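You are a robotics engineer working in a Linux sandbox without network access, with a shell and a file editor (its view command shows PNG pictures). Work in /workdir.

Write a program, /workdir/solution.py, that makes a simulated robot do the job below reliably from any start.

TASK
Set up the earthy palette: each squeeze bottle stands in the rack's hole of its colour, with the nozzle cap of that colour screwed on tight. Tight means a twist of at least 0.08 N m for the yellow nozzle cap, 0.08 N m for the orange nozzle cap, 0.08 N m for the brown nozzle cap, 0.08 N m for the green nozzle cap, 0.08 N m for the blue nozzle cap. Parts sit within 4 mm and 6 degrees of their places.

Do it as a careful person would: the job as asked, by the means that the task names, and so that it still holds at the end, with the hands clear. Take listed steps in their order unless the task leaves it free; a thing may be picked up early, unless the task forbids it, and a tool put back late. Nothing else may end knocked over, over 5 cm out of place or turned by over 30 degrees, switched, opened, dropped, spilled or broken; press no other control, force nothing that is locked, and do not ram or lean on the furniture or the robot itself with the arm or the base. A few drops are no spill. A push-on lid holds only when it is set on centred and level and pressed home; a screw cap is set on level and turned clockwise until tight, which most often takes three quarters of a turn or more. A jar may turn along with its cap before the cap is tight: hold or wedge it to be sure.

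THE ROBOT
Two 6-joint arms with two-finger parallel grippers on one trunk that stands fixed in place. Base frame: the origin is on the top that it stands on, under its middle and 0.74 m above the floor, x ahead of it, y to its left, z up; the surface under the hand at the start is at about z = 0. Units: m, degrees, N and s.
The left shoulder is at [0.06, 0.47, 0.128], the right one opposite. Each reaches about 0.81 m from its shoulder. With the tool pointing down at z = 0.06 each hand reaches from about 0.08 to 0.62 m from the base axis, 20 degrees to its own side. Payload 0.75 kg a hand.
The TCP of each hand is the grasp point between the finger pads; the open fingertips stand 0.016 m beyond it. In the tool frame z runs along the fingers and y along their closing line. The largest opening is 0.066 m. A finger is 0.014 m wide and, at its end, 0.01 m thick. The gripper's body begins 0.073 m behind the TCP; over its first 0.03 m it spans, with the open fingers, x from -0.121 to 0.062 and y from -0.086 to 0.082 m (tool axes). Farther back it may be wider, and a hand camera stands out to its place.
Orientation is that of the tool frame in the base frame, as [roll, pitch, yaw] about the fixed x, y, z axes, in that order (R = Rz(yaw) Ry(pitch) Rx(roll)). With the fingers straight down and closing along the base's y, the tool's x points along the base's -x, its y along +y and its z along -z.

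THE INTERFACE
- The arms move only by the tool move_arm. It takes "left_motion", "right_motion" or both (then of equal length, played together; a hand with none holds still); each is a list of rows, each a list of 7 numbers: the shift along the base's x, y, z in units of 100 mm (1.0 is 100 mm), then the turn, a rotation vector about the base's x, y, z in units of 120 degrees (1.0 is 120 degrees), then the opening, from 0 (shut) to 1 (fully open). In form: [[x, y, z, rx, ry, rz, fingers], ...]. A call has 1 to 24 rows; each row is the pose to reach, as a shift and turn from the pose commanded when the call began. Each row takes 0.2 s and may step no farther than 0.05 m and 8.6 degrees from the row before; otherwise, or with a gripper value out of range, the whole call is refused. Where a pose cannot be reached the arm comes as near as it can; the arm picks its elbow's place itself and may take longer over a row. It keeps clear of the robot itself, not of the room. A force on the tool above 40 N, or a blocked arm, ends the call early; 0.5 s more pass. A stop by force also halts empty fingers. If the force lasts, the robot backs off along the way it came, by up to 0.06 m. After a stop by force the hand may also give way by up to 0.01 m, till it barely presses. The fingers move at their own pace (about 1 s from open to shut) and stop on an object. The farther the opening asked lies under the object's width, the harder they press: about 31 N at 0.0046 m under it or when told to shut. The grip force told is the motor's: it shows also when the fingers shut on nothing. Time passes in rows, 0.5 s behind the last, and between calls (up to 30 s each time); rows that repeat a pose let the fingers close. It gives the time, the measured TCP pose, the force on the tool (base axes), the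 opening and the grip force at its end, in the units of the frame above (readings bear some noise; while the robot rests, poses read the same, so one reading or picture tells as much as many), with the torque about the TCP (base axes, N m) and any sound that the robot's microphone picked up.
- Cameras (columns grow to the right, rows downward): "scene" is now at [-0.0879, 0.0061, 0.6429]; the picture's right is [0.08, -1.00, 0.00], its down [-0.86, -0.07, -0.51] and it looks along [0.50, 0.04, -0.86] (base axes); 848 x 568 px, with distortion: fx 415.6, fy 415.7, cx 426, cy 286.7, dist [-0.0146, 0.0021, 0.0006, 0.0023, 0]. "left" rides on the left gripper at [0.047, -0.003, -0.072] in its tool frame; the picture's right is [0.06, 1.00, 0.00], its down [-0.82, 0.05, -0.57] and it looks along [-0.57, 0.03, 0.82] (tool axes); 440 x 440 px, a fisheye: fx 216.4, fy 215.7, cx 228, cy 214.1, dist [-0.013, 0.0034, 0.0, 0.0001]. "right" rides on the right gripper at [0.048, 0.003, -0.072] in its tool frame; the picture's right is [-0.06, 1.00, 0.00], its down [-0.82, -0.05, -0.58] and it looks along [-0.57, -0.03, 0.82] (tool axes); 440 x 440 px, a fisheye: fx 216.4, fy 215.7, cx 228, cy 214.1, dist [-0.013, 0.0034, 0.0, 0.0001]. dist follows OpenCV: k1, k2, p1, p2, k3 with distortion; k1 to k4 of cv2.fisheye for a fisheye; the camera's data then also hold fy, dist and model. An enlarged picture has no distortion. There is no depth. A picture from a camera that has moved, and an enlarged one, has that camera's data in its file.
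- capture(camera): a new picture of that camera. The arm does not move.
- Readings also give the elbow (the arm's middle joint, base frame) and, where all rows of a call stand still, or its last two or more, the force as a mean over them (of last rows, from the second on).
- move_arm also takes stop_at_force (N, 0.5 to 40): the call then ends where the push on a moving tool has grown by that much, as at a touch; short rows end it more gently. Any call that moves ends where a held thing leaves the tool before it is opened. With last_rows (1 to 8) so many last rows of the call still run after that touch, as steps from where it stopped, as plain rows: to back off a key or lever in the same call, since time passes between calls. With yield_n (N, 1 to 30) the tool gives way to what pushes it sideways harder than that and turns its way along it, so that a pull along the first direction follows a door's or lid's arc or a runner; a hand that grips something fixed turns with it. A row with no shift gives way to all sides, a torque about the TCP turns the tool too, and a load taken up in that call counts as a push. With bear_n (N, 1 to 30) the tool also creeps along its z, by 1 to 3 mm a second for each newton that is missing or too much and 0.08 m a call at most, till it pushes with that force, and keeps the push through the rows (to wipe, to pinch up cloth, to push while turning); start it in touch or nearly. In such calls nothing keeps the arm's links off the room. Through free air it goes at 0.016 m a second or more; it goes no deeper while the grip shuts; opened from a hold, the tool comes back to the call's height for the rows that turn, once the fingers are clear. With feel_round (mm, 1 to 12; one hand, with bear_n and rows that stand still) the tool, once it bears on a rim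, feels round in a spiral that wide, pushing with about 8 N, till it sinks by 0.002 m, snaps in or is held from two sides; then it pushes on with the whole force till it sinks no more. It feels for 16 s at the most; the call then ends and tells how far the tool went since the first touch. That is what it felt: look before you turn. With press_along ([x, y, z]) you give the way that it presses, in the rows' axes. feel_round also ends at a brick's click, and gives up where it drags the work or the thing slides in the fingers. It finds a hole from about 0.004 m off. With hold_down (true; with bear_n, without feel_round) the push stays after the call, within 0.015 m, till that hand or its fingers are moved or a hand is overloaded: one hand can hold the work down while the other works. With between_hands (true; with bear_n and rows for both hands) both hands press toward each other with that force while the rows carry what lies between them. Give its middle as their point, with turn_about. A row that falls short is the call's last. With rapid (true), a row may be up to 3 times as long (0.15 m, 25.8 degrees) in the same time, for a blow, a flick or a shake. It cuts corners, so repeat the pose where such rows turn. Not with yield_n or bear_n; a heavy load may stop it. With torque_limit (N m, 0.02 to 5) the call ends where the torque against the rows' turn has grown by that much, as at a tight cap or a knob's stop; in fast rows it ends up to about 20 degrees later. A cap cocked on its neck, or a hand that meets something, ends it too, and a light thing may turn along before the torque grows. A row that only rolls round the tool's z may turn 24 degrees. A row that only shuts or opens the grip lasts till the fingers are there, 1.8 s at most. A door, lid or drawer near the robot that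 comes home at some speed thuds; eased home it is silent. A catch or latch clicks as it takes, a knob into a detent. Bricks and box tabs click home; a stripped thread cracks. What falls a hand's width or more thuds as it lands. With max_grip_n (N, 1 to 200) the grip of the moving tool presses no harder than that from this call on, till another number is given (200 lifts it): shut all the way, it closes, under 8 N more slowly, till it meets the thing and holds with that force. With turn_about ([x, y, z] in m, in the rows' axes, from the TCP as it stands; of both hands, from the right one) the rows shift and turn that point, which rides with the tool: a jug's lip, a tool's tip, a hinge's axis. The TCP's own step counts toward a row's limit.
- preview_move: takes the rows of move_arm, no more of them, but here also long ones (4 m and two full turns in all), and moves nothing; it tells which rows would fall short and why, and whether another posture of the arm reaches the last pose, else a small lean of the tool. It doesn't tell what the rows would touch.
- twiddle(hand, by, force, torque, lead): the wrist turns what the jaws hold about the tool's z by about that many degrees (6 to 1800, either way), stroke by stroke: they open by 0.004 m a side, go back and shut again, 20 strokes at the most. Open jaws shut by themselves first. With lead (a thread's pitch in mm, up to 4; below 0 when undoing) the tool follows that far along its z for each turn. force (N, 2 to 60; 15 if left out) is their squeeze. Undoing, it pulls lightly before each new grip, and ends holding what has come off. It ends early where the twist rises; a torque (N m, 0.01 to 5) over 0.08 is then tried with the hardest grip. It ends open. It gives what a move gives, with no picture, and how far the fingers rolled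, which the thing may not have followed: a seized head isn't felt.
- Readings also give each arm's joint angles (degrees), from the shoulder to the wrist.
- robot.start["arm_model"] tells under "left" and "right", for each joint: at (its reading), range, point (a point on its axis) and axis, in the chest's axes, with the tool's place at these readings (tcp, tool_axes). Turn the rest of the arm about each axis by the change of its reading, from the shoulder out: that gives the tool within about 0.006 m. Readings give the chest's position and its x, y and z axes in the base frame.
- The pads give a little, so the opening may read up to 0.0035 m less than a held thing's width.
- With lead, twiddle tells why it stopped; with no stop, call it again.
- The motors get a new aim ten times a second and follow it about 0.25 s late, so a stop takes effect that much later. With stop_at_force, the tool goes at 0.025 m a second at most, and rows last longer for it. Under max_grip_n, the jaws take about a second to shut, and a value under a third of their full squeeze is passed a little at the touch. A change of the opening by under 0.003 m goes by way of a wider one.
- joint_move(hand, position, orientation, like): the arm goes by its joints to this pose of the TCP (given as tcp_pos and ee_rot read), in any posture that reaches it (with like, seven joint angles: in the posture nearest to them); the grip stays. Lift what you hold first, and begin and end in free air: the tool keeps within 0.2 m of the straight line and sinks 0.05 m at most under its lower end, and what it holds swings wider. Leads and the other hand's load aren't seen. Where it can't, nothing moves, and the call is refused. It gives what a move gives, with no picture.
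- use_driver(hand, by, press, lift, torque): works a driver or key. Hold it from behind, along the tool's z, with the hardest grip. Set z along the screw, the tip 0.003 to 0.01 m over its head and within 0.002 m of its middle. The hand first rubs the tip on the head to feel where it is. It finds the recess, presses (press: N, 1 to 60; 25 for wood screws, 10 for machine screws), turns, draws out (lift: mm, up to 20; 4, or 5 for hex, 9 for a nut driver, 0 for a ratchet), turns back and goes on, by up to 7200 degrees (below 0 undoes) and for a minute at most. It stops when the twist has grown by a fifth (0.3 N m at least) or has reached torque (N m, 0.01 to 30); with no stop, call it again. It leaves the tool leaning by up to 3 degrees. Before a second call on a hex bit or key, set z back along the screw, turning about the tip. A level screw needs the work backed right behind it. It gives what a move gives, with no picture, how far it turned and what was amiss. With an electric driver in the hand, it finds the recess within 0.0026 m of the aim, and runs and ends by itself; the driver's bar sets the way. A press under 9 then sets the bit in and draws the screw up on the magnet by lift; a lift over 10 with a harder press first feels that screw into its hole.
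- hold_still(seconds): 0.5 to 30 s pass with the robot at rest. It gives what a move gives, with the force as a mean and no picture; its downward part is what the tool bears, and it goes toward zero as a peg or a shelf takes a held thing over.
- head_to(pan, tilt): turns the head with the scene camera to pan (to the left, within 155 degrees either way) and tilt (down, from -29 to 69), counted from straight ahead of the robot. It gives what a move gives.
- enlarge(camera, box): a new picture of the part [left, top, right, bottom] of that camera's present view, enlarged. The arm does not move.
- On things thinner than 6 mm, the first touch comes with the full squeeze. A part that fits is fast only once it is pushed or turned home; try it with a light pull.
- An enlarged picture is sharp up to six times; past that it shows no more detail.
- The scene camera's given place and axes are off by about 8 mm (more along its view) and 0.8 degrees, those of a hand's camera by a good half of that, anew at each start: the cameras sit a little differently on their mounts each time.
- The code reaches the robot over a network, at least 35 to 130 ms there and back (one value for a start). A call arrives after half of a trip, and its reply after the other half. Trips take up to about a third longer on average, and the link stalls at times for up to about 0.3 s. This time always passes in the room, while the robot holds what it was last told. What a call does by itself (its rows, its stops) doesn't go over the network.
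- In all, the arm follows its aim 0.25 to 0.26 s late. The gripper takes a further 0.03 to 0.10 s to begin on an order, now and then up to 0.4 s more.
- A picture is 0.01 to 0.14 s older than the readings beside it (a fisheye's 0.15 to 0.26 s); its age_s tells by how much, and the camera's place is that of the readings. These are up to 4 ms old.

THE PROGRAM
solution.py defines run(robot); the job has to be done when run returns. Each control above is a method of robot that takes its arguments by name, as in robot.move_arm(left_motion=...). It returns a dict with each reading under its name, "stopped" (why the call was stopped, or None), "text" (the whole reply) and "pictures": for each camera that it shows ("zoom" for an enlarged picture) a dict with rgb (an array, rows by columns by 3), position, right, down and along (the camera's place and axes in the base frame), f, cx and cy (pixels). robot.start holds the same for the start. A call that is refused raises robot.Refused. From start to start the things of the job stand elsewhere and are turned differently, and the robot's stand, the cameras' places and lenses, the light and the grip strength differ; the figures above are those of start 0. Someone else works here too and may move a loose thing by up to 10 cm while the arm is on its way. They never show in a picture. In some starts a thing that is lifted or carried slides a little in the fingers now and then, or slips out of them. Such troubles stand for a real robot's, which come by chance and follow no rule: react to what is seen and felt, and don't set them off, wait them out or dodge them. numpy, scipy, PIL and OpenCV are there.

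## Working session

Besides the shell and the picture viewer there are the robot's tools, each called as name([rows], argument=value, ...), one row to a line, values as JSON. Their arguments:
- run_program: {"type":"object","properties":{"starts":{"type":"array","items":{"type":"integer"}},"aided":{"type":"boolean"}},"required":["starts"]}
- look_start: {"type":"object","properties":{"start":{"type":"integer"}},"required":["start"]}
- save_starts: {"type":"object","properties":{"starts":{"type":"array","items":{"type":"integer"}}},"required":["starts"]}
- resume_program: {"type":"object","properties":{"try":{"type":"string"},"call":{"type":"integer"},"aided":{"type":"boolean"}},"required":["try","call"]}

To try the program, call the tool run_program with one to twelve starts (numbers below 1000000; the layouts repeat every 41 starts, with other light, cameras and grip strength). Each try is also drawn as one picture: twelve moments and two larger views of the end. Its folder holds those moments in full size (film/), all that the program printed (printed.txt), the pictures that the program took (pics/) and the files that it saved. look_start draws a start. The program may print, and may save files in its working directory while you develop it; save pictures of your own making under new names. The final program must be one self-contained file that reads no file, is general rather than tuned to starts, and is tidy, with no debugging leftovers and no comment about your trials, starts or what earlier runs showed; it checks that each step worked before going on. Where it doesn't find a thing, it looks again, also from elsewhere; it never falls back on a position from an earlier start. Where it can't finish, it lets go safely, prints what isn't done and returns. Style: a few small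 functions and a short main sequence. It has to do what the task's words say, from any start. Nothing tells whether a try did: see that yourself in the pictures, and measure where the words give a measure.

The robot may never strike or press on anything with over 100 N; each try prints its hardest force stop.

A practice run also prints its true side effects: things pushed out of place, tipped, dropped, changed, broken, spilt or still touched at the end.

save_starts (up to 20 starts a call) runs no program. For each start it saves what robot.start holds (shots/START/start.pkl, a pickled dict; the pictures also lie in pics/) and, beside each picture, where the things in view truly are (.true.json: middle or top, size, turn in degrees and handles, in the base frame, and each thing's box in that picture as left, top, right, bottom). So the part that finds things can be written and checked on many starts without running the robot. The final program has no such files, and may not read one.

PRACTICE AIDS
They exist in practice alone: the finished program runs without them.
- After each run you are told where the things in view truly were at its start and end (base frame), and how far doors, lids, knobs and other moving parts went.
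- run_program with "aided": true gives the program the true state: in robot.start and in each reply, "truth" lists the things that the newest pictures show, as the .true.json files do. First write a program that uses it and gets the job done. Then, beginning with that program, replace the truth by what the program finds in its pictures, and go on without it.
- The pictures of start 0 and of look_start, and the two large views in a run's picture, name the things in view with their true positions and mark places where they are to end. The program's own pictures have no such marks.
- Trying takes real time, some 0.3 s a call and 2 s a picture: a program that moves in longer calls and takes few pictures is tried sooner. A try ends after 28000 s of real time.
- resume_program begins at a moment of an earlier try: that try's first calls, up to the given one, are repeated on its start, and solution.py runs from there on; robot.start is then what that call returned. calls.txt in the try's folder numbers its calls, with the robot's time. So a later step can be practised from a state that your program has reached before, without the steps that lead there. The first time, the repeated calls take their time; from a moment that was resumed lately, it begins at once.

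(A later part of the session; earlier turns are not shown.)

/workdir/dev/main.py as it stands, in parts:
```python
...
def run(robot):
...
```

run_program(starts=[6,8,17,19,22,23,11,14], aided=true)

```text
start 6: the program ran to its end; ended at 1022 s after 524 calls; force stops 0; side effects: none; picture: runs/036_start6/film.png
truly, at the start (base frame, m): paint bottle rack middle [0.331, -0.067, 0.031], turned -102.0 degrees; yellow squeeze bottle middle [0.347, 0.228, 0.065], turned -19.0 degrees; orange squeeze bottle middle [0.238, 0.248, 0.065], turned 129.0 degrees; brown squeeze bottle middle [0.088, 0.264, 0.02], turned 92.0 degrees; green squeeze bottle middle [0.549, 0.303, 0.02], turned 89.0 degrees; blue squeeze bottle middle [0.171, 0.135, 0.065], turned -60.0 degrees; yellow nozzle cap middle [0.076, -0.237, 0.011], turned -152.0 degrees; orange nozzle cap middle [0.328, -0.293, 0.037], turned 152.0 degrees; brown nozzle cap middle [0.169, -0.145, 0.037], turned 75.0 degrees; green nozzle cap middle [0.444, 0.015, 0.037], turned -165.0 degrees; blue nozzle cap middle [0.224, -0.272, 0.037], turned 110.0 degrees; bottle work board middle [0.309, -0.002, 0.007], turned -90.0 degrees; palette leaflet middle [0.577, -0.002, 0.133], turned -90.0 degrees
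truly, at the end (base frame, m): paint bottle rack middle [0.33, -0.066, 0.031], turned -102.0 degrees; yellow squeeze bottle middle [0.363, 0.058, 0.073], turned -100.0 degrees; orange squeeze bottle middle [0.351, -0.006, 0.073], turned 57.0 degrees; brown squeeze bottle middle [0.336, -0.069, 0.073], turned -133.0 degrees; green squeeze bottle middle [0.323, -0.13, 0.073], turned 38.0 degrees; blue squeeze bottle middle [0.31, -0.192, 0.073], turned -73.0 degrees; yellow nozzle cap middle [0.363, 0.058, 0.133], turned -44.0 degrees; orange nozzle cap middle [0.351, -0.006, 0.133], turned 174.0 degrees; brown nozzle cap middle [0.336, -0.069, 0.133], turned 39.0 degrees; green nozzle cap middle [0.323, -0.13, 0.133], turned 62.0 degrees; blue nozzle cap middle [0.31, -0.192, 0.133], turned 63.0 degrees
Setback: the left arm was stopped: stopped in row 6 (left hand): the held thing left the tool; the commanded pose is now the measured one
Setback: the yellow cap lies otherwise than expected
Setback: the yellow cap lies otherwise than expected
Done.

start 8: the program ran to its end; ended at 1063 s after 565 calls; force stops 0; side effects: none; picture: runs/036_start8/film.png
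truly, at the start (base frame, m): paint bottle rack middle [0.295, 0.017, 0.031], turned 46.0 degrees; yellow squeeze bottle middle [0.121, 0.222, 0.02], turned -88.0 degrees; orange squeeze bottle middle [0.542, 0.329, 0.051], turned 76.0 degrees; brown squeeze bottle middle [0.436, 0.207, 0.065], turned 44.0 degrees; green squeeze bottle middle [0.273, 0.211, 0.065], turned 33.0 degrees; blue squeeze bottle middle [0.227, 0.361, 0.065], turned -163.0 degrees; yellow nozzle cap middle [0.264, -0.373, 0.011], turned -6.0 degrees; orange nozzle cap middle [0.484, -0.213, 0.037], turned 11.0 degrees; brown nozzle cap middle [0.152, -0.282, 0.011], turned -148.0 degrees; green nozzle cap middle [0.537, -0.252, 0.023], turned -115.0 degrees; blue nozzle cap middle [0.429, -0.31, 0.037], turned 91.0 degrees; bottle work board middle [0.359, 0.048, 0.007], turned -90.0 degrees; palette leaflet middle [0.627, 0.048, 0.133], turned -90.0 degrees
truly, at the end (base frame, m): paint bottle rack middle [0.294, 0.018, 0.031], turned 46.0 degrees; yellow squeeze bottle middle [0.199, -0.069, 0.073], turned -136.0 degrees; orange squeeze bottle middle [0.245, -0.021, 0.073], turned 54.0 degrees; brown squeeze bottle middle [0.289, 0.022, 0.073], turned 60.0 degrees; green squeeze bottle middle [0.334, 0.069, 0.073], turned 19.0 degrees; blue squeeze bottle middle [0.377, 0.115, 0.073], turned 110.0 degrees; yellow nozzle cap middle [0.199, -0.069, 0.133], turned -101.0 degrees; orange nozzle cap middle [0.245, -0.021, 0.133], turned 24.0 degrees; brown nozzle cap middle [0.289, 0.022, 0.133], turned -78.0 degrees; green nozzle cap middle [0.334, 0.069, 0.133], turned -29.0 degrees; blue nozzle cap middle [0.377, 0.115, 0.133], turned 121.0 degrees
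Setback: there is no free way for the left arm
Done.

start 17: the program ran to its end; ended at 442 s after 202 calls; force stops 0; side effects: none; picture: runs/036_start17/film.png
truly, at the start (base frame, m): paint bottle rack middle [0.302, -0.002, 0.031], turned -90.0 degrees; yellow squeeze bottle middle [0.178, 0.297, 0.065], turned 43.0 degrees; orange squeeze bottle middle [0.114, 0.16, 0.051], turned 42.0 degrees; brown squeeze bottle middle [0.434, 0.392, 0.051], turned 166.0 degrees; green squeeze bottle middle [0.198, 0.443, 0.02], turned -22.0 degrees; blue squeeze bottle middle [0.414, -0.019, 0.065], turned -99.0 degrees; yellow nozzle cap middle [0.188, -0.185, 0.037], turned 74.0 degrees; orange nozzle cap middle [0.375, -0.091, 0.037], turned 114.0 degrees; brown nozzle cap middle [0.105, -0.063, 0.011], turned 102.0 degrees; green nozzle cap middle [0.515, -0.353, 0.011], turned -69.0 degrees; blue nozzle cap middle [0.414, -0.336, 0.037], turned 102.0 degrees; bottle work board middle [0.309, -0.002, 0.007], turned -90.0 degrees; palette leaflet middle [0.582, 0.006, 0.133], turned -90.0 degrees
truly, at the end (base frame, m): paint bottle rack middle [0.302, -0.002, 0.031], turned -90.0 degrees; yellow squeeze bottle middle [0.309, 0.126, 0.073], turned 48.0 degrees; orange squeeze bottle middle [0.308, 0.061, 0.073], turned 71.0 degrees; brown squeeze bottle middle [0.308, -0.002, 0.073], turned 160.0 degrees; green squeeze bottle middle [0.198, 0.443, 0.02], turned -22.0 degrees; blue squeeze bottle middle [0.308, -0.131, 0.073], turned -81.0 degrees; yellow nozzle cap middle [0.188, -0.185, 0.037], turned 74.0 degrees; orange nozzle cap middle [0.375, -0.091, 0.037], turned 114.0 degrees; brown nozzle cap middle [0.105, -0.063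, 0.011], turned 102.0 degrees; green nozzle cap middle [0.515, -0.353, 0.011], turned -69.0 degrees; blue nozzle cap middle [0.414, -0.336, 0.037], turned 102.0 degrees; folded yellow t-shirt middle [0.159, 0.789, 0.031], turned -89.0 degrees; folded yellow t-shirt middle [0.151, 0.792, 0.01], turned -91.0 degrees; orange tray middle [0.404, 0.847, 0.015], turned -90.0 degrees
Setback: the left arm was stopped: out of reach
Setback: the left arm was stopped: out of reach
Setback: the left arm was stopped: out of reach
Setback: the left arm was stopped: out of reach
Setback: the left arm was stopped: out of reach
Setback: the left arm was stopped: out of reach
Setback: the left arm was stopped: out of reach
CRASH RuntimeError: too many setbacks

start 19: the program ran to its end; ended at 1101 s after 678 calls; force stops 0; side effects: none; picture: runs/036_start19/film.png
truly, at the start (base frame, m): paint bottle rack middle [0.238, 0.176, 0.031], turned 2.0 degrees; yellow squeeze bottle middle [0.489, 0.391, 0.051], turned 173.0 degrees; orange squeeze bottle middle [0.221, 0.305, 0.065], turned -52.0 degrees; brown squeeze bottle middle [0.328, 0.308, 0.065], turned -38.0 degrees; green squeeze bottle middle [0.318, 0.413, 0.065], turned 120.0 degrees; blue squeeze bottle middle [0.55, 0.322, 0.02], turned 89.0 degrees; yellow nozzle cap middle [0.327, -0.348, 0.023], turned -7.0 degrees; orange nozzle cap middle [0.424, -0.277, 0.037], turned -69.0 degrees; brown nozzle cap middle [0.311, -0.247, 0.037], turned 176.0 degrees; green nozzle cap middle [0.341, -0.017, 0.037], turned -163.0 degrees; blue nozzle cap middle [0.522, -0.264, 0.011], turned -64.0 degrees; bottle work board middle [0.309, 0.048, 0.007], turned -90.0 degrees; palette leaflet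 middle [0.579, 0.036, 0.133], turned -91.0 degrees
truly, at the end (base frame, m): paint bottle rack middle [0.239, 0.178, 0.031], turned 1.0 degrees; yellow squeeze bottle middle [0.111, 0.183, 0.073], turned -65.0 degrees; orange squeeze bottle middle [0.175, 0.184, 0.073], turned -154.0 degrees; brown squeeze bottle middle [0.237, 0.186, 0.073], turned 33.0 degrees; green squeeze bottle middle [0.302, 0.187, 0.073], turned -91.0 degrees; blue squeeze bottle middle [0.366, 0.188, 0.073], turned 7.0 degrees; yellow nozzle cap middle [0.111, 0.183, 0.133], turned -169.0 degrees; orange nozzle cap middle [0.175, 0.184, 0.133], turned -146.0 degrees; brown nozzle cap middle [0.237, 0.186, 0.133], turned -65.0 degrees; green nozzle cap middle [0.302, 0.187, 0.133], turned 22.0 degrees; blue nozzle cap middle [0.366, 0.188, 0.133], turned -157.0 degrees
Setback: the brown cap did not get tight
Done.

start 22: the program ran to its end; ended at 1194 s after 596 calls; force stops 0; side effects: none; picture: runs/036_start22/film.png
truly, at the start (base frame, m): paint bottle rack middle [0.352, -0.052, 0.031], turned -90.0 degrees; yellow squeeze bottle middle [0.487, 0.067, 0.065], turned -160.0 degrees; orange squeeze bottle middle [0.235, -0.031, 0.065], turned 63.0 degrees; brown squeeze bottle middle [0.274, 0.162, 0.065], turned 88.0 degrees; green squeeze bottle middle [0.218, 0.259, 0.065], turned 19.0 degrees; blue squeeze bottle middle [0.608, 0.29, 0.02], turned -95.0 degrees; yellow nozzle cap middle [0.457, -0.306, 0.037], turned 34.0 degrees; orange nozzle cap middle [0.281, -0.374, 0.037], turned 139.0 degrees; brown nozzle cap middle [0.149, -0.356, 0.011], turned 156.0 degrees; green nozzle cap middle [0.44, 0.004, 0.037], turned -46.0 degrees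; blue nozzle cap middle [0.269, -0.451, 0.023], turned 82.0 degrees; folded yellow t-shirt middle [0.209, 0.739, 0.031], turned -89.0 degrees; orange tray middle [0.454, 0.797, 0.015], turned -90.0 degrees; folded yellow t-shirt middle [0.201, 0.742, 0.01], turned -91.0 degrees; bottle work board middle [0.359, -0.052, 0.007], turned -90.0 degrees
truly, at the end (base frame, m): paint bottle rack middle [0.352, -0.053, 0.031], turned -90.0 degrees; yellow squeeze bottle middle [0.359, 0.075, 0.073], turned 113.0 degrees; orange squeeze bottle middle [0.359, 0.011, 0.073], turned 53.0 degrees; brown squeeze bottle middle [0.359, -0.054, 0.073], turned 113.0 degrees; green squeeze bottle middle [0.358, -0.118, 0.073], turned 22.0 degrees; blue squeeze bottle middle [0.359, -0.182, 0.073], turned -82.0 degrees; yellow nozzle cap middle [0.359, 0.075, 0.133], turned 100.0 degrees; orange nozzle cap middle [0.359, 0.011, 0.133], turned -154.0 degrees; brown nozzle cap middle [0.359, -0.054, 0.133], turned 108.0 degrees; green nozzle cap middle [0.358, -0.118, 0.133], turned 4.0 degrees; blue nozzle cap middle [0.359, -0.182, 0.133], turned 27.0 degrees; folded yellow t-shirt middle [0.209, 0.739, 0.031], turned -89.0 degrees
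Setback: the right arm was stopped: out of reach
Setback: the right arm was stopped: out of reach
Setback: the right arm was stopped: out of reach
Setback: the right arm was stopped: out of reach
Setback: the right arm was stopped: out of reach
Done.

start 23: the program ran to its end; ended at 967 s after 550 calls; force stops 0; side effects: none; picture: runs/036_start23/film.png
truly, at the start (base frame, m): paint bottle rack middle [0.323, -0.027, 0.031], turned 97.0 degrees; yellow squeeze bottle middle [0.209, 0.491, 0.02], turned -1.0 degrees; orange squeeze bottle middle [0.253, 0.236, 0.065], turned -14.0 degrees; brown squeeze bottle middle [0.531, 0.401, 0.051], turned 135.0 degrees; green squeeze bottle middle [0.221, 0.155, 0.065], turned -59.0 degrees; blue squeeze bottle middle [0.391, 0.366, 0.065], turned 132.0 degrees; yellow nozzle cap middle [0.193, 0.065, 0.037], turned -141.0 degrees; orange nozzle cap middle [0.433, 0.075, 0.037], turned 65.0 degrees; brown nozzle cap middle [0.443, -0.072, 0.037], turned 138.0 degrees; green nozzle cap middle [0.222, -0.262, 0.037], turned 178.0 degrees; blue nozzle cap middle [0.483, -0.203, 0.037], turned 100.0 degrees; bottle work board middle [0.342, 0.052, 0.007], turned -91.0 degrees; palette leaflet middle [0.634, 0.036, 0.133], turned -89.0 degrees
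truly, at the end (base frame, m): paint bottle rack middle [0.322, -0.029, 0.031], turned 97.0 degrees; yellow squeeze bottle middle [0.33, -0.157, 0.073], turned 59.0 degrees; orange squeeze bottle middle [0.322, -0.094, 0.073], turned -13.0 degrees; brown squeeze bottle middle [0.315, -0.029, 0.073], turned 56.0 degrees; green squeeze bottle middle [0.306, 0.035, 0.073], turned -145.0 degrees; blue squeeze bottle middle [0.299, 0.097, 0.073], turned 48.0 degrees; yellow nozzle cap middle [0.33, -0.157, 0.133], turned 24.0 degrees; orange nozzle cap middle [0.322, -0.094, 0.133], turned -67.0 degrees; brown nozzle cap middle [0.315, -0.029, 0.133], turned 114.0 degrees; green nozzle cap middle [0.306, 0.035, 0.133], turned 66.0 degrees; blue nozzle cap middle [0.299, 0.097, 0.133], turned 61.0 degrees
Setback: the left arm was stopped: out of reach
Setback: the left arm was stopped: out of reach
Done.

start 11: the program ran to its end; ended at 952 s after 527 calls; force stops 0; side effects: none; picture: runs/036_start11/film.png
truly, at the start (base frame, m): paint bottle rack middle [0.352, -0.052, 0.031], turned -90.0 degrees; yellow squeeze bottle middle [0.368, 0.272, 0.065], turned 180.0 degrees; orange squeeze bottle middle [0.213, -0.133, 0.065], turned 167.0 degrees; brown squeeze bottle middle [0.445, 0.104, 0.065], turned 112.0 degrees; green squeeze bottle middle [0.319, 0.343, 0.051], turned 157.0 degrees; blue squeeze bottle middle [0.212, 0.177, 0.065], turned 167.0 degrees; yellow nozzle cap middle [0.571, -0.351, 0.011], turned 32.0 degrees; orange nozzle cap middle [0.49, -0.072, 0.037], turned 0.0 degrees; brown nozzle cap middle [0.301, -0.38, 0.037], turned 94.0 degrees; green nozzle cap middle [0.251, -0.439, 0.023], turned 54.0 degrees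; blue nozzle cap middle [0.264, -0.228, 0.037], turned -91.0 degrees; bottle work board middle [0.359, -0.052, 0.007], turned -90.0 degrees; palette leaflet middle [0.633, -0.03, 0.133], turned -91.0 degrees
truly, at the end (base frame, m): paint bottle rack middle [0.35, -0.052, 0.031], turned -90.0 degrees; yellow squeeze bottle middle [0.357, 0.077, 0.073], turned 143.0 degrees; orange squeeze bottle middle [0.356, 0.013, 0.073], turned 6.0 degrees; brown squeeze bottle middle [0.357, -0.052, 0.073], turned 23.0 degrees; green squeeze bottle middle [0.357, -0.116, 0.073], turned 72.0 degrees; blue squeeze bottle middle [0.356, -0.181, 0.073], turned 141.0 degrees; yellow nozzle cap middle [0.357, 0.077, 0.133], turned 5.0 degrees; orange nozzle cap middle [0.356, 0.013, 0.133], turned -109.0 degrees; brown nozzle cap middle [0.357, -0.052, 0.133], turned 29.0 degrees; green nozzle cap middle [0.357, -0.116, 0.133], turned -105.0 degrees; blue nozzle cap middle [0.356, -0.181, 0.133], turned -62.0 degrees; folded yellow t-shirt middle [0.209, 0.739, 0.031], turned -89.0 degrees; folded yellow t-shirt middle [0.201, 0.742, 0.01], turned -91.0 degrees
Setback: the yellow bottle does not sit well in the fingers
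Setback: the orange cap is no longer there
Done.

start 14: the program ran to its end; ended at 1021 s after 544 calls; force stops 0; side effects: none; picture: runs/036_start14/film.png
truly, at the start (base frame, m): paint bottle rack middle [0.34, 0.142, 0.031], turned -75.0 degrees; yellow squeeze bottle middle [0.398, 0.485, 0.02], turned 179.0 degrees; orange squeeze bottle middle [0.315, 0.364, 0.065], turned -173.0 degrees; brown squeeze bottle middle [0.465, 0.192, 0.065], turned -67.0 degrees; green squeeze bottle middle [0.172, 0.196, 0.051], turned -172.0 degrees; blue squeeze bottle middle [0.27, 0.496, 0.02], turned 1.0 degrees; yellow nozzle cap middle [0.425, -0.067, 0.037], turned 92.0 degrees; orange nozzle cap middle [0.218, -0.06, 0.037], turned -68.0 degrees; brown nozzle cap middle [0.348, -0.382, 0.011], turned 74.0 degrees; green nozzle cap middle [0.412, -0.372, 0.011], turned -164.0 degrees; blue nozzle cap middle [0.311, -0.371, 0.014], turned -1.0 degrees; bottle work board middle [0.359, 0.048, 0.007], turned -90.0 degrees; palette leaflet middle [0.627, 0.048, 0.133], turned -90.0 degrees
truly, at the end (base frame, m): paint bottle rack middle [0.34, 0.143, 0.031], turned -75.0 degrees; yellow squeeze bottle middle [0.314, 0.269, 0.073], turned -97.0 degrees; orange squeeze bottle middle [0.33, 0.207, 0.073], turned 154.0 degrees; brown squeeze bottle middle [0.346, 0.145, 0.073], turned -102.0 degrees; green squeeze bottle middle [0.363, 0.083, 0.073], turned 165.0 degrees; blue squeeze bottle middle [0.378, 0.022, 0.073], turned -43.0 degrees; yellow nozzle cap middle [0.314, 0.269, 0.133], turned 124.0 degrees; orange nozzle cap middle [0.33, 0.207, 0.133], turned -52.0 degrees; brown nozzle cap middle [0.346, 0.145, 0.133],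 turned 66.0 degrees; green nozzle cap middle [0.363, 0.083, 0.133], turned -129.0 degrees; blue nozzle cap middle [0.378, 0.022, 0.133], turned 150.0 degrees
Setback: the fingers did not close on the blue bottle
Done.
```

```bash
cd /workdir/runs; for s in 17 22 23; do echo == $s; grep -h -B3 "SETBACK" 036_start$s/log.txt | grep -v "RECOVER\|^--\|SETBACK" | cut -c1-230 | tail -22; grep "cal left\|cal right" 036_start$s/log.txt; done
```

```text
== 17
 285 SHORT ["left hand out of reach, approached as far as the arm can: row 2 (row 2: the arm would meet the robot's body; short by 0.006 m and 0.0 degrees)"]
 292 MOVE grB left cost 10.2 [190.   0.  14.] lean 0 tilts [50.6 40. ] real 377
 305   locate grB NONE v034
 308 SHORT ["left hand out of reach, approached as far as the arm can: row 3 (row 3: the arm would meet the robot's body; short by 0.008 m and 0.0 degrees)"]
 316 MOVE grB left cost 13.2 [190.  60.  14.] lean 0 tilts [31.7 60. ] real 405
 328   locate grB [ 1.1 -0.7 -0.2] tilt 90/90 v035
 331 SHORT ["left hand out of reach, approached as far as the arm can: row 2 (row 2: the arm would meet the robot's body; short by 0.009 m and 0.0 degrees)"]
 339 MOVE grB left cost 13.3 [190.   0.  14.] lean 0 tilts [51. 40.] real 426
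 351   locate grB [-0.6 -2.6 -1.2] tilt 91/90 v036
 354 SHORT ["left hand out of reach, approached as far as the arm can: row 1 (row 1: the arm would meet the robot's body; short by 0.005 m and 0.0 degrees)"]
 362 MOVE grB left cost 16.8 [ 100. -150.    0.] lean 0 tilts [42.2 50. ] real 446
 373   locate grB [ 1.5  0.1 -0.4] tilt 90/90 v037
 376 SHORT ["left hand out of reach, approached as far as the arm can: row 2 (row 2: the arm would meet the robot's body; short by 0.004 m and 0.0 degrees)"]
 383 MOVE grB left cost 16.3 [190.   0.  14.] lean 0 tilts [51.2 40. ] real 467
 394   locate grB [-0.  -2.8 -1.5] tilt 91/90 v038
 398 SHORT ["left hand out of reach, approached as far as the arm can: row 2 (row 2: the arm would meet the robot's body; short by 0.012 m and 0.0 degrees)"]
 406 MOVE grB left cost 18.2 [ 100. -150.    0.] lean 0 tilts [42.4 50. ] real 491
 416   locate grB [ 1.3  0.2 -0.5] tilt 90/90 v039
 419 SHORT ["left hand out of reach, approached as far as the arm can: row 2 (row 2: the arm would meet the robot's body; short by 0.011 m and 0.0 degrees)"]
 426 MOVE grB left cost 19.3 [190.   0.  14.] lean 0 tilts [51.1 40. ] real 510
 438   locate grB NONE v040
 442 SHORT ["left hand out of reach, approached as far as the arm can: row 3 (row 3: the arm would meet the robot's body; short by 0.016 m and 0.0 degrees)"]
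 115   cal left [-0.   0.1 -0.2 -0.5 -0.8  3.5 -0.7  1.6  5.   0.5  0.3  0.2] [127.6 112.7  98.5]
 115   cal right [-0.4  0.1  0.   0.1  0.4  1.2 -5.4 -0.3 -0.2 -0.4 -0.2  0.1] [158.9 139.4 120.7]
== 22
 832 MOVE brC right cost 14.9 [ 83.7 -91.3  14.2] lean 90 tilts [27.2 50. ] real 859
 861   locate brC [ 0.5  0.3 -0.5] tilt 113/113 v055
 863 SHORT ["right hand out of reach, approached as far as the arm can: row 2 (row 2: the arm would meet the robot's body; short by 0.005 m and 0.0 degrees)"]
 874 MOVE brC right cost 16.0 [143.7 -61.3  14.2] lean 90 tilts [12.8 30. ] real 906
 894   locate brC [ 0.6  0.1 -0.7] tilt 113/113 v056
 898 SHORT ["right hand out of reach, approached as far as the arm can: row 4 (row 4: the arm would meet the robot's body; short by 0.009 m and 0.0 degrees)"]
 904 MOVE brC right cost 16.3 [143.7 -61.3  14.2] lean 90 tilts [20. 40.] real 949
 928   locate brC [ 0.6  0.5 -0.5] tilt 113/113 v057
 932 SHORT ["right hand out of reach, approached as far as the arm can: row 4 (row 4: the arm would meet the robot's body; short by 0.004 m and 0.0 degrees)"]
 942 MOVE brC right cost 17.9 [ 83.7 -91.3  14.2] lean 90 tilts [27.1 50. ] real 1002
 967   locate brC [ 0.2  0.2 -0.7] tilt 113/113 v058
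 970 SHORT ["right hand out of reach, approached as far as the arm can: row 1 (row 1: the arm would meet the robot's body; short by 0.008 m and 0.0 degrees)"]
 981 MOVE brC right cost 19.3 [143.7 -61.3  14.2] lean 90 tilts [12.8 30. ] real 1054
1000   locate brC [ 0.3 -0.6 -1.2] tilt 113/113 v059
1003 SHORT ["right hand out of reach, approached as far as the arm can: row 4 (row 4: the arm would meet the robot's body; short by 0.007 m and 0.0 degrees)"]
 123   cal left [-0.   0.2 -0.3 -0.1  2.5 -0.1 -1.4  2.4 -0.5 -0.2 -0.3 -0. ] [161.9 145.5 118.9]
 123   cal right [-0.4  0.   0.   1.3  1.6 -3.4  0.7 -1.  -1.1  0.   0.1 -0.2] [183.2 162.2 135.5]
== 23
 294 MOVE yeB left cost 10.0 [220. -60.  14.] lean 0 tilts [41.7 50. ] real 355
 306   locate yeB [ 0.2 -1.9  1.4] tilt 89/90 v032
 310 SHORT ["left hand out of reach, approached as far as the arm can: row 2 (row 2: the arm would meet the robot's body; short by 0.005 m and 0.0 degrees)"]
 318 MOVE yeB left cost 10.3 [220. -60.  14.] lean 0 tilts [40.8 50. ] real 387
 329   locate yeB [ 0.1 -1.6  1.2] tilt 90/90 v033
 332 SHORT ["left hand out of reach, approached as far as the arm can: row 2 (row 2: the arm would meet the robot's body; short by 0.005 m and 0.0 degrees)"]
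 119   cal left [ 0.4 -0.   0.2 -0.8  2.2  2.1  2.3  0.6 -3.4 -0.7 -0.3  0.1] [153.7 135.7 112.7]
 119   cal right [-0.9 -0.5  0.4  2.8  2.1  0.4  5.4 -0.2 -2.   0.2 -0.5  0. ] [165.5 150.  128.1]
```

```bash
cd /workdir/runs; for s in 6 8 11 14; do echo == $s; grep -h -B4 -A4 "SETBACK" 036_start$s/log.txt | grep -v "RECOVER" | cut -c1-170 ; done; tail -qn1 036*/log.txt
```

```text
== 6
 358   locate grB [ 4.2 -2.6 -4.7] tilt 90/90 v034
 374    hold [ 0.4 -0.5  0.2] tilt 90/90 pinch [ 2.9 -0.8  3. ] [-53.8   0.9  19.6] True v035
 388 MOVE grB left cost 8.2 home lean 0 tilts [30. 60.] real 437
 396   locate grB [ 1.5 -0.1 -0.4] tilt 89/90 v036
 406 SETBACK the left arm was stopped: stopped in row 6 (left hand): the held thing left the tool; the commanded pose is now the measured one
 416   locate grB [-0.9 -0.1  1.6] tilt 88/90 v037
 416 MOVE grB right cost 8.2 home lean 0 tilts [28.1 60. ] real 459
 428   locate grB [ 0.9 -0.5 -1.4] tilt 89/90 v038
--
 786     spin 20 tz 0.18 [-0.4, -4.1, 13.1] [0.351, -0.007, 0.133]
 787     spin 20 tz 0.15 [12.3, 17.2, 23.1] [0.351, -0.007, 0.133]
 798 MOVE yeC right cost 10.7 [ 206.3 -151.3   28.2] lean 90 tilts [22.5  0. ] real 815
 825   locate yeC [ -2.  -11.5  14.8] tilt 0/113 v052
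 825 SETBACK the yellow cap lies otherwise than expected
 834 MOVE yeC right cost 5.9 [175. -30.  14.] lean 0 tilts [10. 10.] real 845
 844   locate yeC [-0.4  1.6 -1.1] tilt 113/113 v053
 844 SETBACK the yellow cap lies otherwise than expected
 852 MOVE yeC right cost 10.7 [206.3 -76.3  28.2] lean 90 tilts [13.2 10. ] real 877
 872   locate yeC [-0.6  1.3 -1. ] tilt 114/113 v054
 884    hold [-0.4 -0.3  0.1] tilt 90/90 pinch [ 0.6 -1.   8.8] [-56.6  -0.1   9. ] True v055
== 8
 252    hold [ 0.6 -0.5 -0.5] tilt 2/0 pinch [-0.2  0.1  8.9] [ -8.3   1.2 -56.7] True v031
 262    sink True [ 1.6 -0.3  0.8] 
 269 MOVE yeB left cost 5.8 home lean 0 tilts [48.3 40. ] real 323
 276   locate yeB [4.  2.9 0.1] tilt 90/90 v032
 285 SETBACK there is no free way for the left arm
 296 MOVE yeB left cost 4.4 [130.  15.   0.] lean 0 tilts [-1. 40.] real 357
 306    hold [ 0.7  2.  -0.7] tilt 0/0 pinch [-0.6  0.3  5.9] [ 36.6   0.5 -44.1] True v033
 318 MOVE yeB right cost 2.3 home lean 0 tilts [0. 0.] real 383
== 11
 120   locate blC [-3.3  1.6  0.1] tilt 0/0 v023
 120 MOVE yeB left cost 2.2 home lean 0 tilts [10. 10.] real 188
 144   locate yeB [ 6.9 -1.1  0.6] tilt 0/0 v024
 153    hold [ 4.1 -1.4 26.3] tilt 1/1 pinch [0. 0. 8.] [-10.    0.  -56.4] False v025
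 153 SETBACK the yellow bottle does not sit well in the fingers
 162 MOVE yeB left cost 3.2 [445. 270.  14.] lean 0 tilts [-1. 10.] real 225
 169    hold [10.  -1.3  1.2] tilt 3/2 pinch [ 3.9 -0.5 33.9] [ -5.4  -0.6 -57. ] True v026
 181 MOVE yeB left cost 2.2 home lean 0 tilts [10. 10.] real 253
--
 617     spin 20 tz 0.17 [3.1, 3.8, 13.4] [0.356, -0.117, 0.133]
 623 MOVE orC right cost 9.0 [235.  60.  14.] lean 0 tilts [20. 20.] real 660
 643   locate orC NONE v047
 643   locate orC [-0.8 -1.4 -1.6] tilt 0/0 v048
 643 SETBACK the orange cap is no longer there
 652   locate orC [-1.3 -1.5 -0.2] tilt 0/0 v049
 652 MOVE orC right cost 12.7 [115.   0.   0.] lean 0 tilts [20. 20.] real 703
 672   locate orC [-0.2 -1.6 -0.3] tilt 0/0 v050
== 14
 255    hold [-0.5 -1.8 -0.2] tilt 2/1 pinch [1.6 0.4 6.3] [-42.7  -0.5 -38.2] True v031
 263    sink True [ 0.6 -0.9 -0.2] 
 270 MOVE blB left cost 6.7 home lean 0 tilts [38. 50.] real 340
 278   locate blB [-3.  -0.4 -1.2] tilt 90/90 v032
 285 SETBACK the fingers did not close on the blue bottle
 294   locate blB [-2.4  0.8 -0.9] tilt 90/90 v033
 294 MOVE blB left cost 6.8 home lean 0 tilts [40.2 50. ] real 367
 301   locate blB [-4.2 -0.1 -0.7] tilt 90/90 v034
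 951 END real 1056 cpu 176 calls 527
1020 END real 1178 cpu 207 calls 544
 442 END real 518 cpu 124 calls 202
1100 END real 1259 cpu 167 calls 678
1194 END real 1351 cpu 266 calls 596
 967 END real 1026 cpu 151 calls 550
1022 END real 1107 cpu 186 calls 524
1063 END real 1249 cpu 217 calls 565
```

```bash
cd /workdir/runs; grep -B62 -A22 "SETBACK" 036_start19/log.txt | cut -c1-110 | awk 'NR<22 || NR%5==0 || NR>58'; awk '$2>280 && $2<290' 036_start14/trace.txt | cut -c1-170
```

```text
 763     spin 60 tz -0.00 [1.1, -2.6, 23.9] [0.239, 0.183, 0.133]
 764     spin 20 tz 0.04 [-0.8, -0.4, 19.7] [0.239, 0.184, 0.133]
 765     spin 20 tz 0.09 [0.7, -1.2, 22.2] [0.239, 0.184, 0.133]
 766     spin 20 tz 0.08 [-0.7, 1.0, 18.9] [0.239, 0.184, 0.133]
 766     spin 20 tz 0.02 [0.5, -1.5, 18.1] [0.239, 0.184, 0.133]
 767     spin 20 tz 0.12 [2.4, -2.7, 22.7] [0.238, 0.184, 0.133]
 768     spin 20 tz 0.08 [1.5, -2.4, 24.2] [0.238, 0.184, 0.133]
 769     spin 20 tz 0.14 [2.6, -2.9, 23.0] [0.238, 0.184, 0.133]
 770     spin 20 tz 0.07 [-0.3, -2.3, 19.6] [0.238, 0.184, 0.133]
 770     spin 20 tz 0.10 [1.6, -0.6, 21.8] [0.238, 0.184, 0.133]
 771     spin 20 tz 0.07 [-1.9, 1.6, 15.8] [0.238, 0.184, 0.133]
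 772     spin 20 tz 0.12 [0.5, -2.1, 19.1] [0.238, 0.184, 0.133]
 773     spin 20 tz 0.06 [2.0, -3.1, 21.7] [0.238, 0.184, 0.133]
 774     spin 20 tz 0.01 [-1.5, 1.6, 18.2] [0.238, 0.184, 0.133]
 783     spin 20 tz 0.12 [2.7, -5.7, 27.8] [0.238, 0.185, 0.133]
 784     spin 20 tz 0.15 [-0.9, -0.4, 26.0] [0.238, 0.185, 0.133]
 785     spin 20 tz 0.09 [-1.1, -2.8, 27.0] [0.238, 0.185, 0.133]
 786     spin 20 tz 0.15 [-0.9, -0.2, 22.9] [0.238, 0.184, 0.133]
 786     spin 20 tz 0.09 [-0.4, -0.6, 24.8] [0.239, 0.184, 0.133]
 787     spin 20 tz 0.13 [-0.3, -2.3, 26.8] [0.239, 0.184, 0.133]
 788     spin 20 tz 0.12 [0.9, -2.8, 27.6] [0.239, 0.184, 0.133]
 791     spin 20 tz 0.06 [-0.7, 1.3, 24.0] [0.237, 0.184, 0.133]
 795     spin 20 tz 0.09 [3.0, -6.7, 26.2] [0.238, 0.185, 0.133]
 808     spin 20 tz 0.11 [-2.7, 4.2, 19.2] [0.239, 0.184, 0.133]
 812     spin 20 tz 0.12 [-0.4, 1.9, 20.0] [0.238, 0.184, 0.133]
 816     spin 20 tz 0.09 [-1.4, 2.6, 17.8] [0.237, 0.185, 0.133]
 829     spin 20 tz 0.12 [-0.4, -3.1, 27.8] [0.24, 0.185, 0.133]
 833     spin 20 tz 0.08 [-3.6, 6.1, 18.9] [0.239, 0.183, 0.133]
 836     spin 20 tz 0.12 [3.7, -2.3, 20.2] [0.237, 0.185, 0.133]
 837     spin 20 tz 0.11 [1.0, -0.8, 15.3] [0.237, 0.185, 0.133]
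 838     spin 20 tz 0.05 [3.4, -4.9, 16.5] [0.237, 0.185, 0.133]
 839     spin 20 tz 0.08 [-0.7, -0.7, 14.0] [0.237, 0.185, 0.133]
 843 SETBACK the brown cap did not get tight
 843 RECOVER
 854 TIGHTEN brC
 860    in place brC True v054
 870     spin 320 tz 0.09 [1.7, -3.2, 17.6] [0.237, 0.186, 0.133]
 882     spin 320 tz 0.09 [-2.0, 1.6, 14.9] [0.237, 0.185, 0.133]
 892     spin 60 tz 0.13 [-0.5, -3.4, 22.4] [0.239, 0.185, 0.133]
 893     spin 20 tz 0.11 [0.9, -1.5, 21.5] [0.239, 0.185, 0.133]
 894     spin 20 tz 0.13 [1.8, -2.3, 22.4] [0.239, 0.185, 0.133]
 894     spin 20 tz 0.09 [0.2, 0.4, 19.9] [0.239, 0.185, 0.133]
 895     spin 20 tz 0.11 [0.9, -2.0, 21.7] [0.239, 0.185, 0.133]
 896     spin 20 tz 0.12 [-0.3, -0.2, 21.4] [0.238, 0.185, 0.133]
 897     spin 20 tz 0.12 [-0.9, 0.6, 20.6] [0.238, 0.185, 0.133]
 898     spin 20 tz 0.16 [-3.3, 5.1, 17.3] [0.238, 0.185, 0.133]
 899     spin 20 tz 0.12 [-1.4, 1.1, 19.5] [0.238, 0.185, 0.133]
 900     spin 20 tz 0.13 [-0.8, 0.9, 16.9] [0.237, 0.185, 0.133]
 900     spin 20 tz 0.11 [4.6, -6.2, 21.7] [0.237, 0.186, 0.133]
 901     spin 20 tz 0.21 [1.8, -4.2, 19.3] [0.237, 0.186, 0.133]
 912 MOVE blC right cost 11.6 [251.3 -46.3  28.2] lean 90 tilts [27.1 50. ] real 978
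 931   locate blC [2.2 1.4 3.6] tilt 113/113 v055
 947    hold [-1.1  0.8 -0.3] tilt 92/88 pinch [ 3.6 -1.6  6.2] [-35.5   0.2  45. ] True v056
 960   locate blC [-0.8  0.3 -0.3] tilt 112/113 v057
 960 MOVE blC left cost 13.9 [430. 285.  14.] lean 0 tilts [43.2 50. ] real 1040
135 281.1 l 3 [259.9 508.3  76.8] q [-37.   -4.4 135.2  27.4  77.8  38.8] F [0.1, -0.8, 5.7] T [-0.23, 0.27, -0.21] w 64.7 
136 282.7 l 5 [260.1 508.8  20. ] q [-37.3   5.4 138.5  29.6  66.3  31.4] F [-0.5, 2.5, 6.0] T [-0.31, 0.25, -0.14] w 64.7 
137 283.7 l 2 [260.6 506.8  20. ] q [-36.9   5.2 138.8  30.   66.   30.7] F [8.5, 8.2, -5.2] T [-0.33, 0.22, -0.2] w 64.7 
138 285.2 l 1 [261.1 506.9  20.8] q [-36.9   4.9 138.9  30.   65.9  30.6] F [5.5, 2.2, -5.1] T [0.07, 0.0, 0.03] w 0.2 
139 286.4 l 1 [261.  506.8  20.8] q [-36.9   4.9 138.9  30.   65.9  30.6] F [5.8, 3.4, -4.6] T [0.08, -0.04, 0.01] w 15.2 
140 287.9 l 5 [262.  507.1  90.4] q [-36.8  -7.1 134.5  27.7  79.4  39.5] F [0.8, -0.2, -10.4] T [0.28, -0.3, 0.23] w 15.2 
```

```bash
cd /workdir/dev; cat sv3.py; OMP_NUM_THREADS=1 python sv3.py 036_start6 52 53 54
```

```text
from fake import *
import sys,main
ft=main.fit_thing; last=[]
def f(*a):
    r=ft(*a); last.append(r); return r
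main.fit_thing=f
def show(f,W=400):
    v=loadview(f); c=cell_from(v.cell); th=unshort(v.what); last.clear()
    if hasattr(v,'hold'): P=v.tool@v.hold
    elif hasattr(v,'point'): c.loose.pop(th,None); main.locate(c,v,th,v.point,v.reach); P=max(last,key=lambda r:r.share).pose if last else shift(*v.point)
    else: main.shows_in_place(c,v,th); P=last[-1].pose
    o=moved_outline(P,round_outline(th.shape,place(inv(P)@v.pose))); s=v.sees(o[:,:3]); middle=middle_of(th.shape,P)
    mm=norm(v.project(middle+np.eye(3)/1000)-v.project(middle[None]))/np.sqrt(2); reach=max(.8*mm,2)
    px,nr,fo=find_edges(v,v.light,o,reach); u=v.project(o[:,:3]); good=fo&(abs(((u-px)*nr).sum(1))<reach/2)
    z=int(W/(np.ptp(u,axis=0).max()*1.25))+1
    im=draw(v,o[s&good],o[s&~good],o[~s],z=z,gamma=.7); m=((u.min(0)+u.max(0))/2*z).astype(int); h=int(np.ptp(u,axis=0).max()*z*.75)
    im=cv2.resize(im[max(0,m[1]-h):m[1]+h,max(0,m[0]-h):m[0]+h],(W,W),interpolation=cv2.INTER_AREA)
    cv2.putText(im,'%s %s %.2f'%(f[14:-4].replace('start',''),v.what,good[s].mean()),(4,14),0,.45,(255,255,255),1); return im
ims=[]
for a in sys.argv[1:]:
    if '_' in a: d='/workdir/runs/'+a.replace('_','_start')
    else: ims.append(show(f'{d}/v{int(a):03d}.pkl'))
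n=4 if len(ims)>6 else 3
while len(ims)%n: ims.append(0*ims[0])
cv2.imwrite('/workdir/pics/a.png',np.vstack([np.hstack(ims[i:i+n]) for i in range(0,len(ims),n)]))Traceback (most recent call last):
  File "/workdir/dev/sv3.py", line 22, in <module>
    else: ims.append(show(f'{d}/v{int(a):03d}.pkl'))
                     ~~~~^^^^^^^^^^^^^^^^^^^^^^^^^^
  File "/workdir/dev/sv3.py", line 8, in show
    v=loadview(f); c=cell_from(v.cell); th=unshort(v.what); last.clear()
  File "/workdir/dev/fake.py", line 17, in loadview
    d=pickle.load(open(f,'rb')); v=View.__new__(View); v.__dict__.update(d); v.rgb=v.rgb.astype(np.float32); v.tones=np.log(v.rgb+10); v.light=(v.rgb/255)**2.2; v.in_front=d.get('in_front',v.blockers[:28 if v.size[0]==440 else 0]); return v
                  ~~~~^^^^^^^^
FileNotFoundError: [Errno 2] No such file or directory: '/workdir/runs/036_startstart6/v052.pkl'
```

View /workdir/pics/a.png

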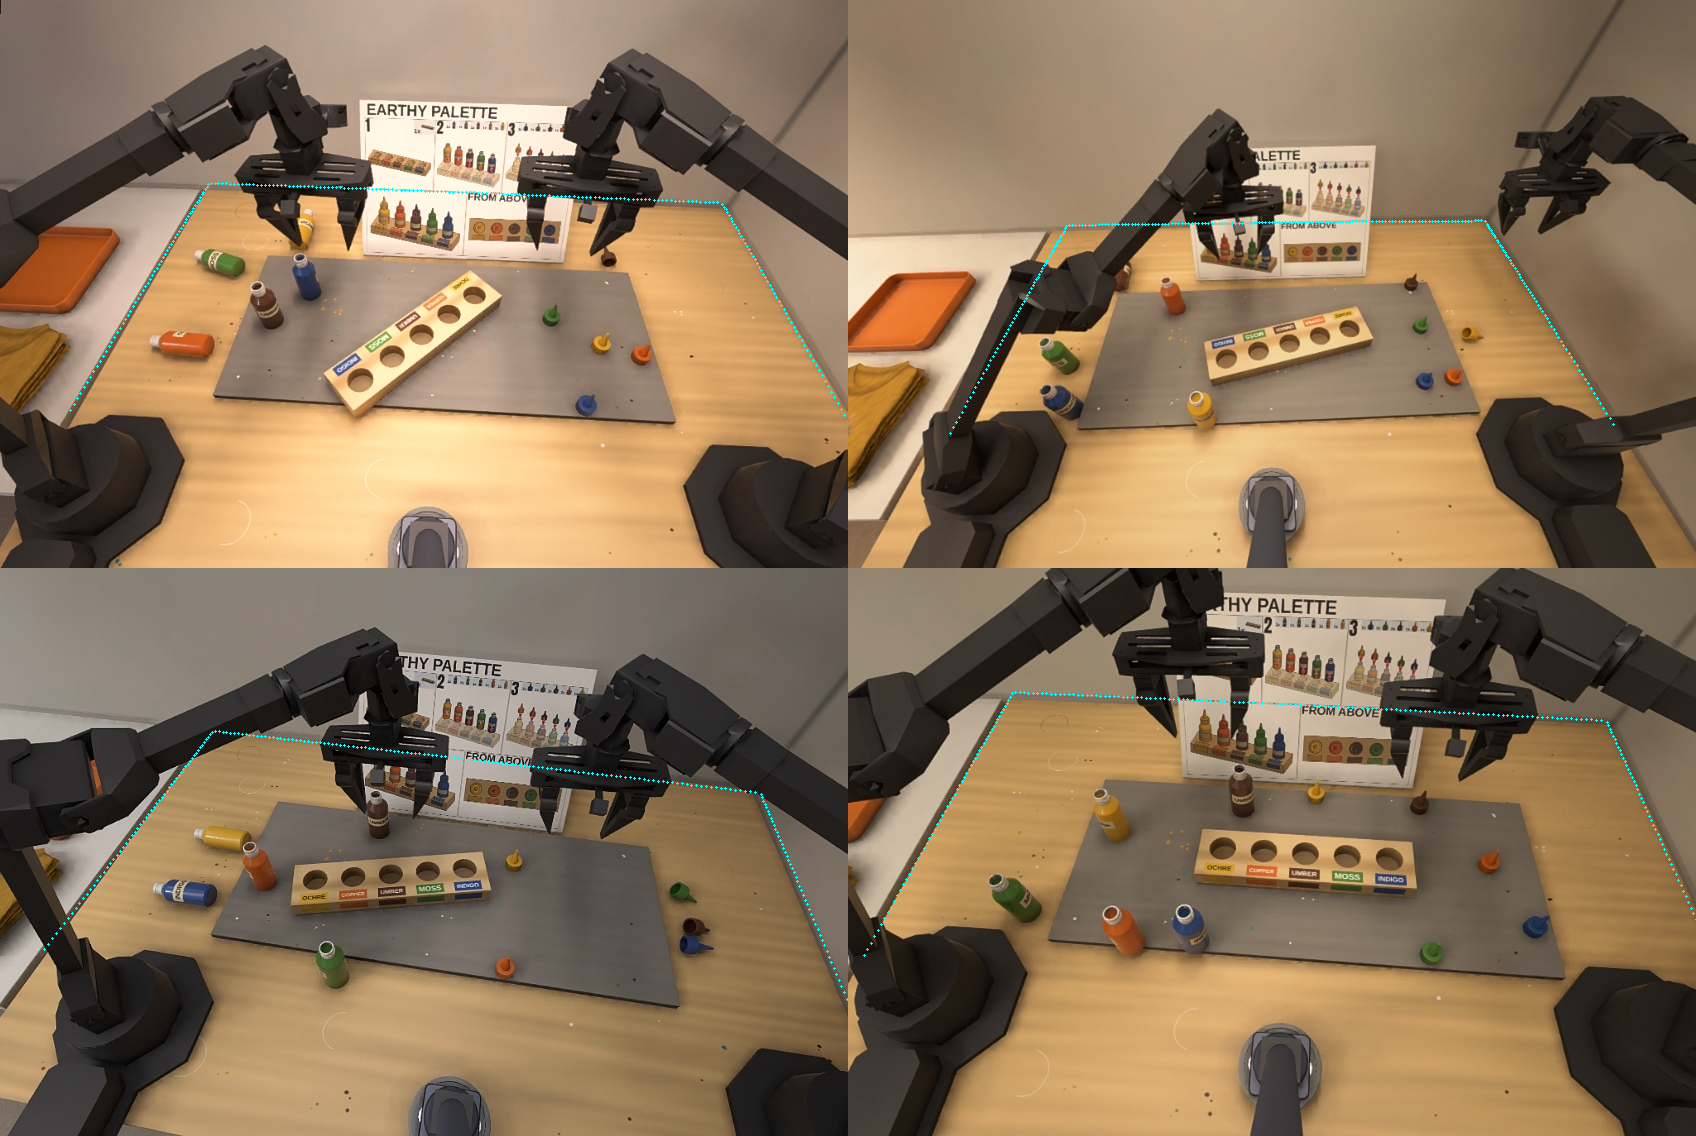

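```bash
cd /workdir/dev; cat > t31.py <<'E'
import glob,re,numpy as np,sys
np.set_printoptions(precision=2,suppress=True,linewidth=220)
num=r'-?[\d.]+'
for d in sorted(sum([glob.glob('/workdir/runs/%s_*'%r) for r in sys.argv[1:]],[])):
    rows=[]
    for l in open(d+'/trace.txt'):
        m=re.match(r'(\d+) ([\d.]+) (\w) (\d+) \[(.*?)\] q \[(.*?)\] F \[(.*?)\] T \[(.*?)\] w ([\d.]+)',l)
        rows.append((m[3],np.array(m[6].split(),float),np.array(m[7].split(','),float),np.array(m[8].split(','),float),float(m[9]),float(m[5].split()[2])))
    back={'l':[],'r':[]}; run={'l':[],'r':[]}; seq=[]; out=[]
    for a,b in zip(rows,rows[1:]):
        if a[0]!=b[0]: continue
        dq=b[1]-a[1]
        if abs(dq[:5]).max()<1.5 and 110<b[5]<150:
            if dq[5]<-100 and b[4]>35: back[b[0]].append(b[3][2])
            elif dq[5]>100: run[b[0]].append(b[3][2])
            elif 15<dq[5]<25: seq.append((b[3][2],b[2][2]))
        if b[5]>160 and seq: s=np.array(seq); out.append('%s%d:%.2f/%.2f@%.0f'%(a[0],len(s),s[1:,0].mean(),s[-3:,0].mean(),s[:,1].mean())); seq=[]
    print(d[14:].replace('_start',':'),' '.join('%s back %.3f±%.2f run %.3f±%.2f'%(k,np.mean(back[k]),np.std(back[k]),np.mean(run[k]),np.std(run[k])) for k in 'lr' if back[k]),'|',' '.join(out))
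E
python t31.py 031 032 036 2>/dev/null;  awk '$2>300 && $2<308' ../runs/036_start14/trace.txt | cut -c1-60; OMP_NUM_THREADS=1 python sv3.py 036_6 52 53 54
```

```text
031:1 r back 0.000±0.01 run 0.030±0.02 | r4:0.16/0.16@18 r3:0.20/0.18@16 r3:0.19/0.16@13
031:15  | 
031:20  | 
031:25 r back 0.000±0.02 run 0.020±0.02 | r9:0.14/0.13@17
031:26 r back 0.007±0.00 run 0.020±0.00 | r16:0.14/0.15@19
032:1 r back -0.000±0.02 run 0.057±0.03 | r3:0.18/0.18@20 r2:0.19/0.21@24 r2:0.23/0.22@16
032:11 r back -0.005±0.03 run 0.032±0.02 | r4:0.16/0.16@14 r3:0.21/0.19@13 r2:0.20/0.20@17
032:15 r back -0.017±0.03 run 0.037±0.02 | r2:0.13/0.18@15 r2:0.12/0.15@15 r2:0.15/0.17@14
032:20 r back -0.027±0.02 run 0.037±0.02 | r3:0.17/0.17@19 r2:0.21/0.20@19 r3:0.15/0.15@19
032:4 r back -0.010±0.02 run 0.053±0.03 | r2:0.24/0.21@22 r2:0.21/0.20@24 r2:0.18/0.17@20
036:11 r back -0.002±0.02 run 0.023±0.03 | r3:0.14/0.14@17 r7:0.14/0.15@18 r9:0.14/0.15@15
036:14  | 
036:17  | 
036:19  | 
036:22 r back -0.027±0.01 run 0.027±0.01 | r3:0.17/0.15@18 r3:0.22/0.19@21 r2:0.19/0.18@22
036:23 r back -0.018±0.03 run 0.023±0.03 | r6:0.14/0.17@17 r3:0.17/0.17@15 r6:0.16/0.16@16
036:6 r back -0.024±0.02 run 0.043±0.03 | r2:0.19/0.20@20 r2:0.18/0.17@21 r2:0.20/0.20@22 r5:0.14/0.16@19
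036:8 r back -0.005±0.01 run 0.120±0.02 | r2:0.13/0.14@14 r1:nan/0.25@26
146 301.4 l 13 [295.5 593.9  88. ] q [-32.5  15.2 106.9   6.
148 304.4 l 3 [295.3 595.9  82.5] q [-32.7  15.  107.8   6.1
149 305.9 l 5 [294.5 595.7  21.7] q [-32.8  21.9 111.1   6.1
150 307.6 l 1 [294.4 595.2  20.5] q [-32.7  22.1 111.2   6.1
```

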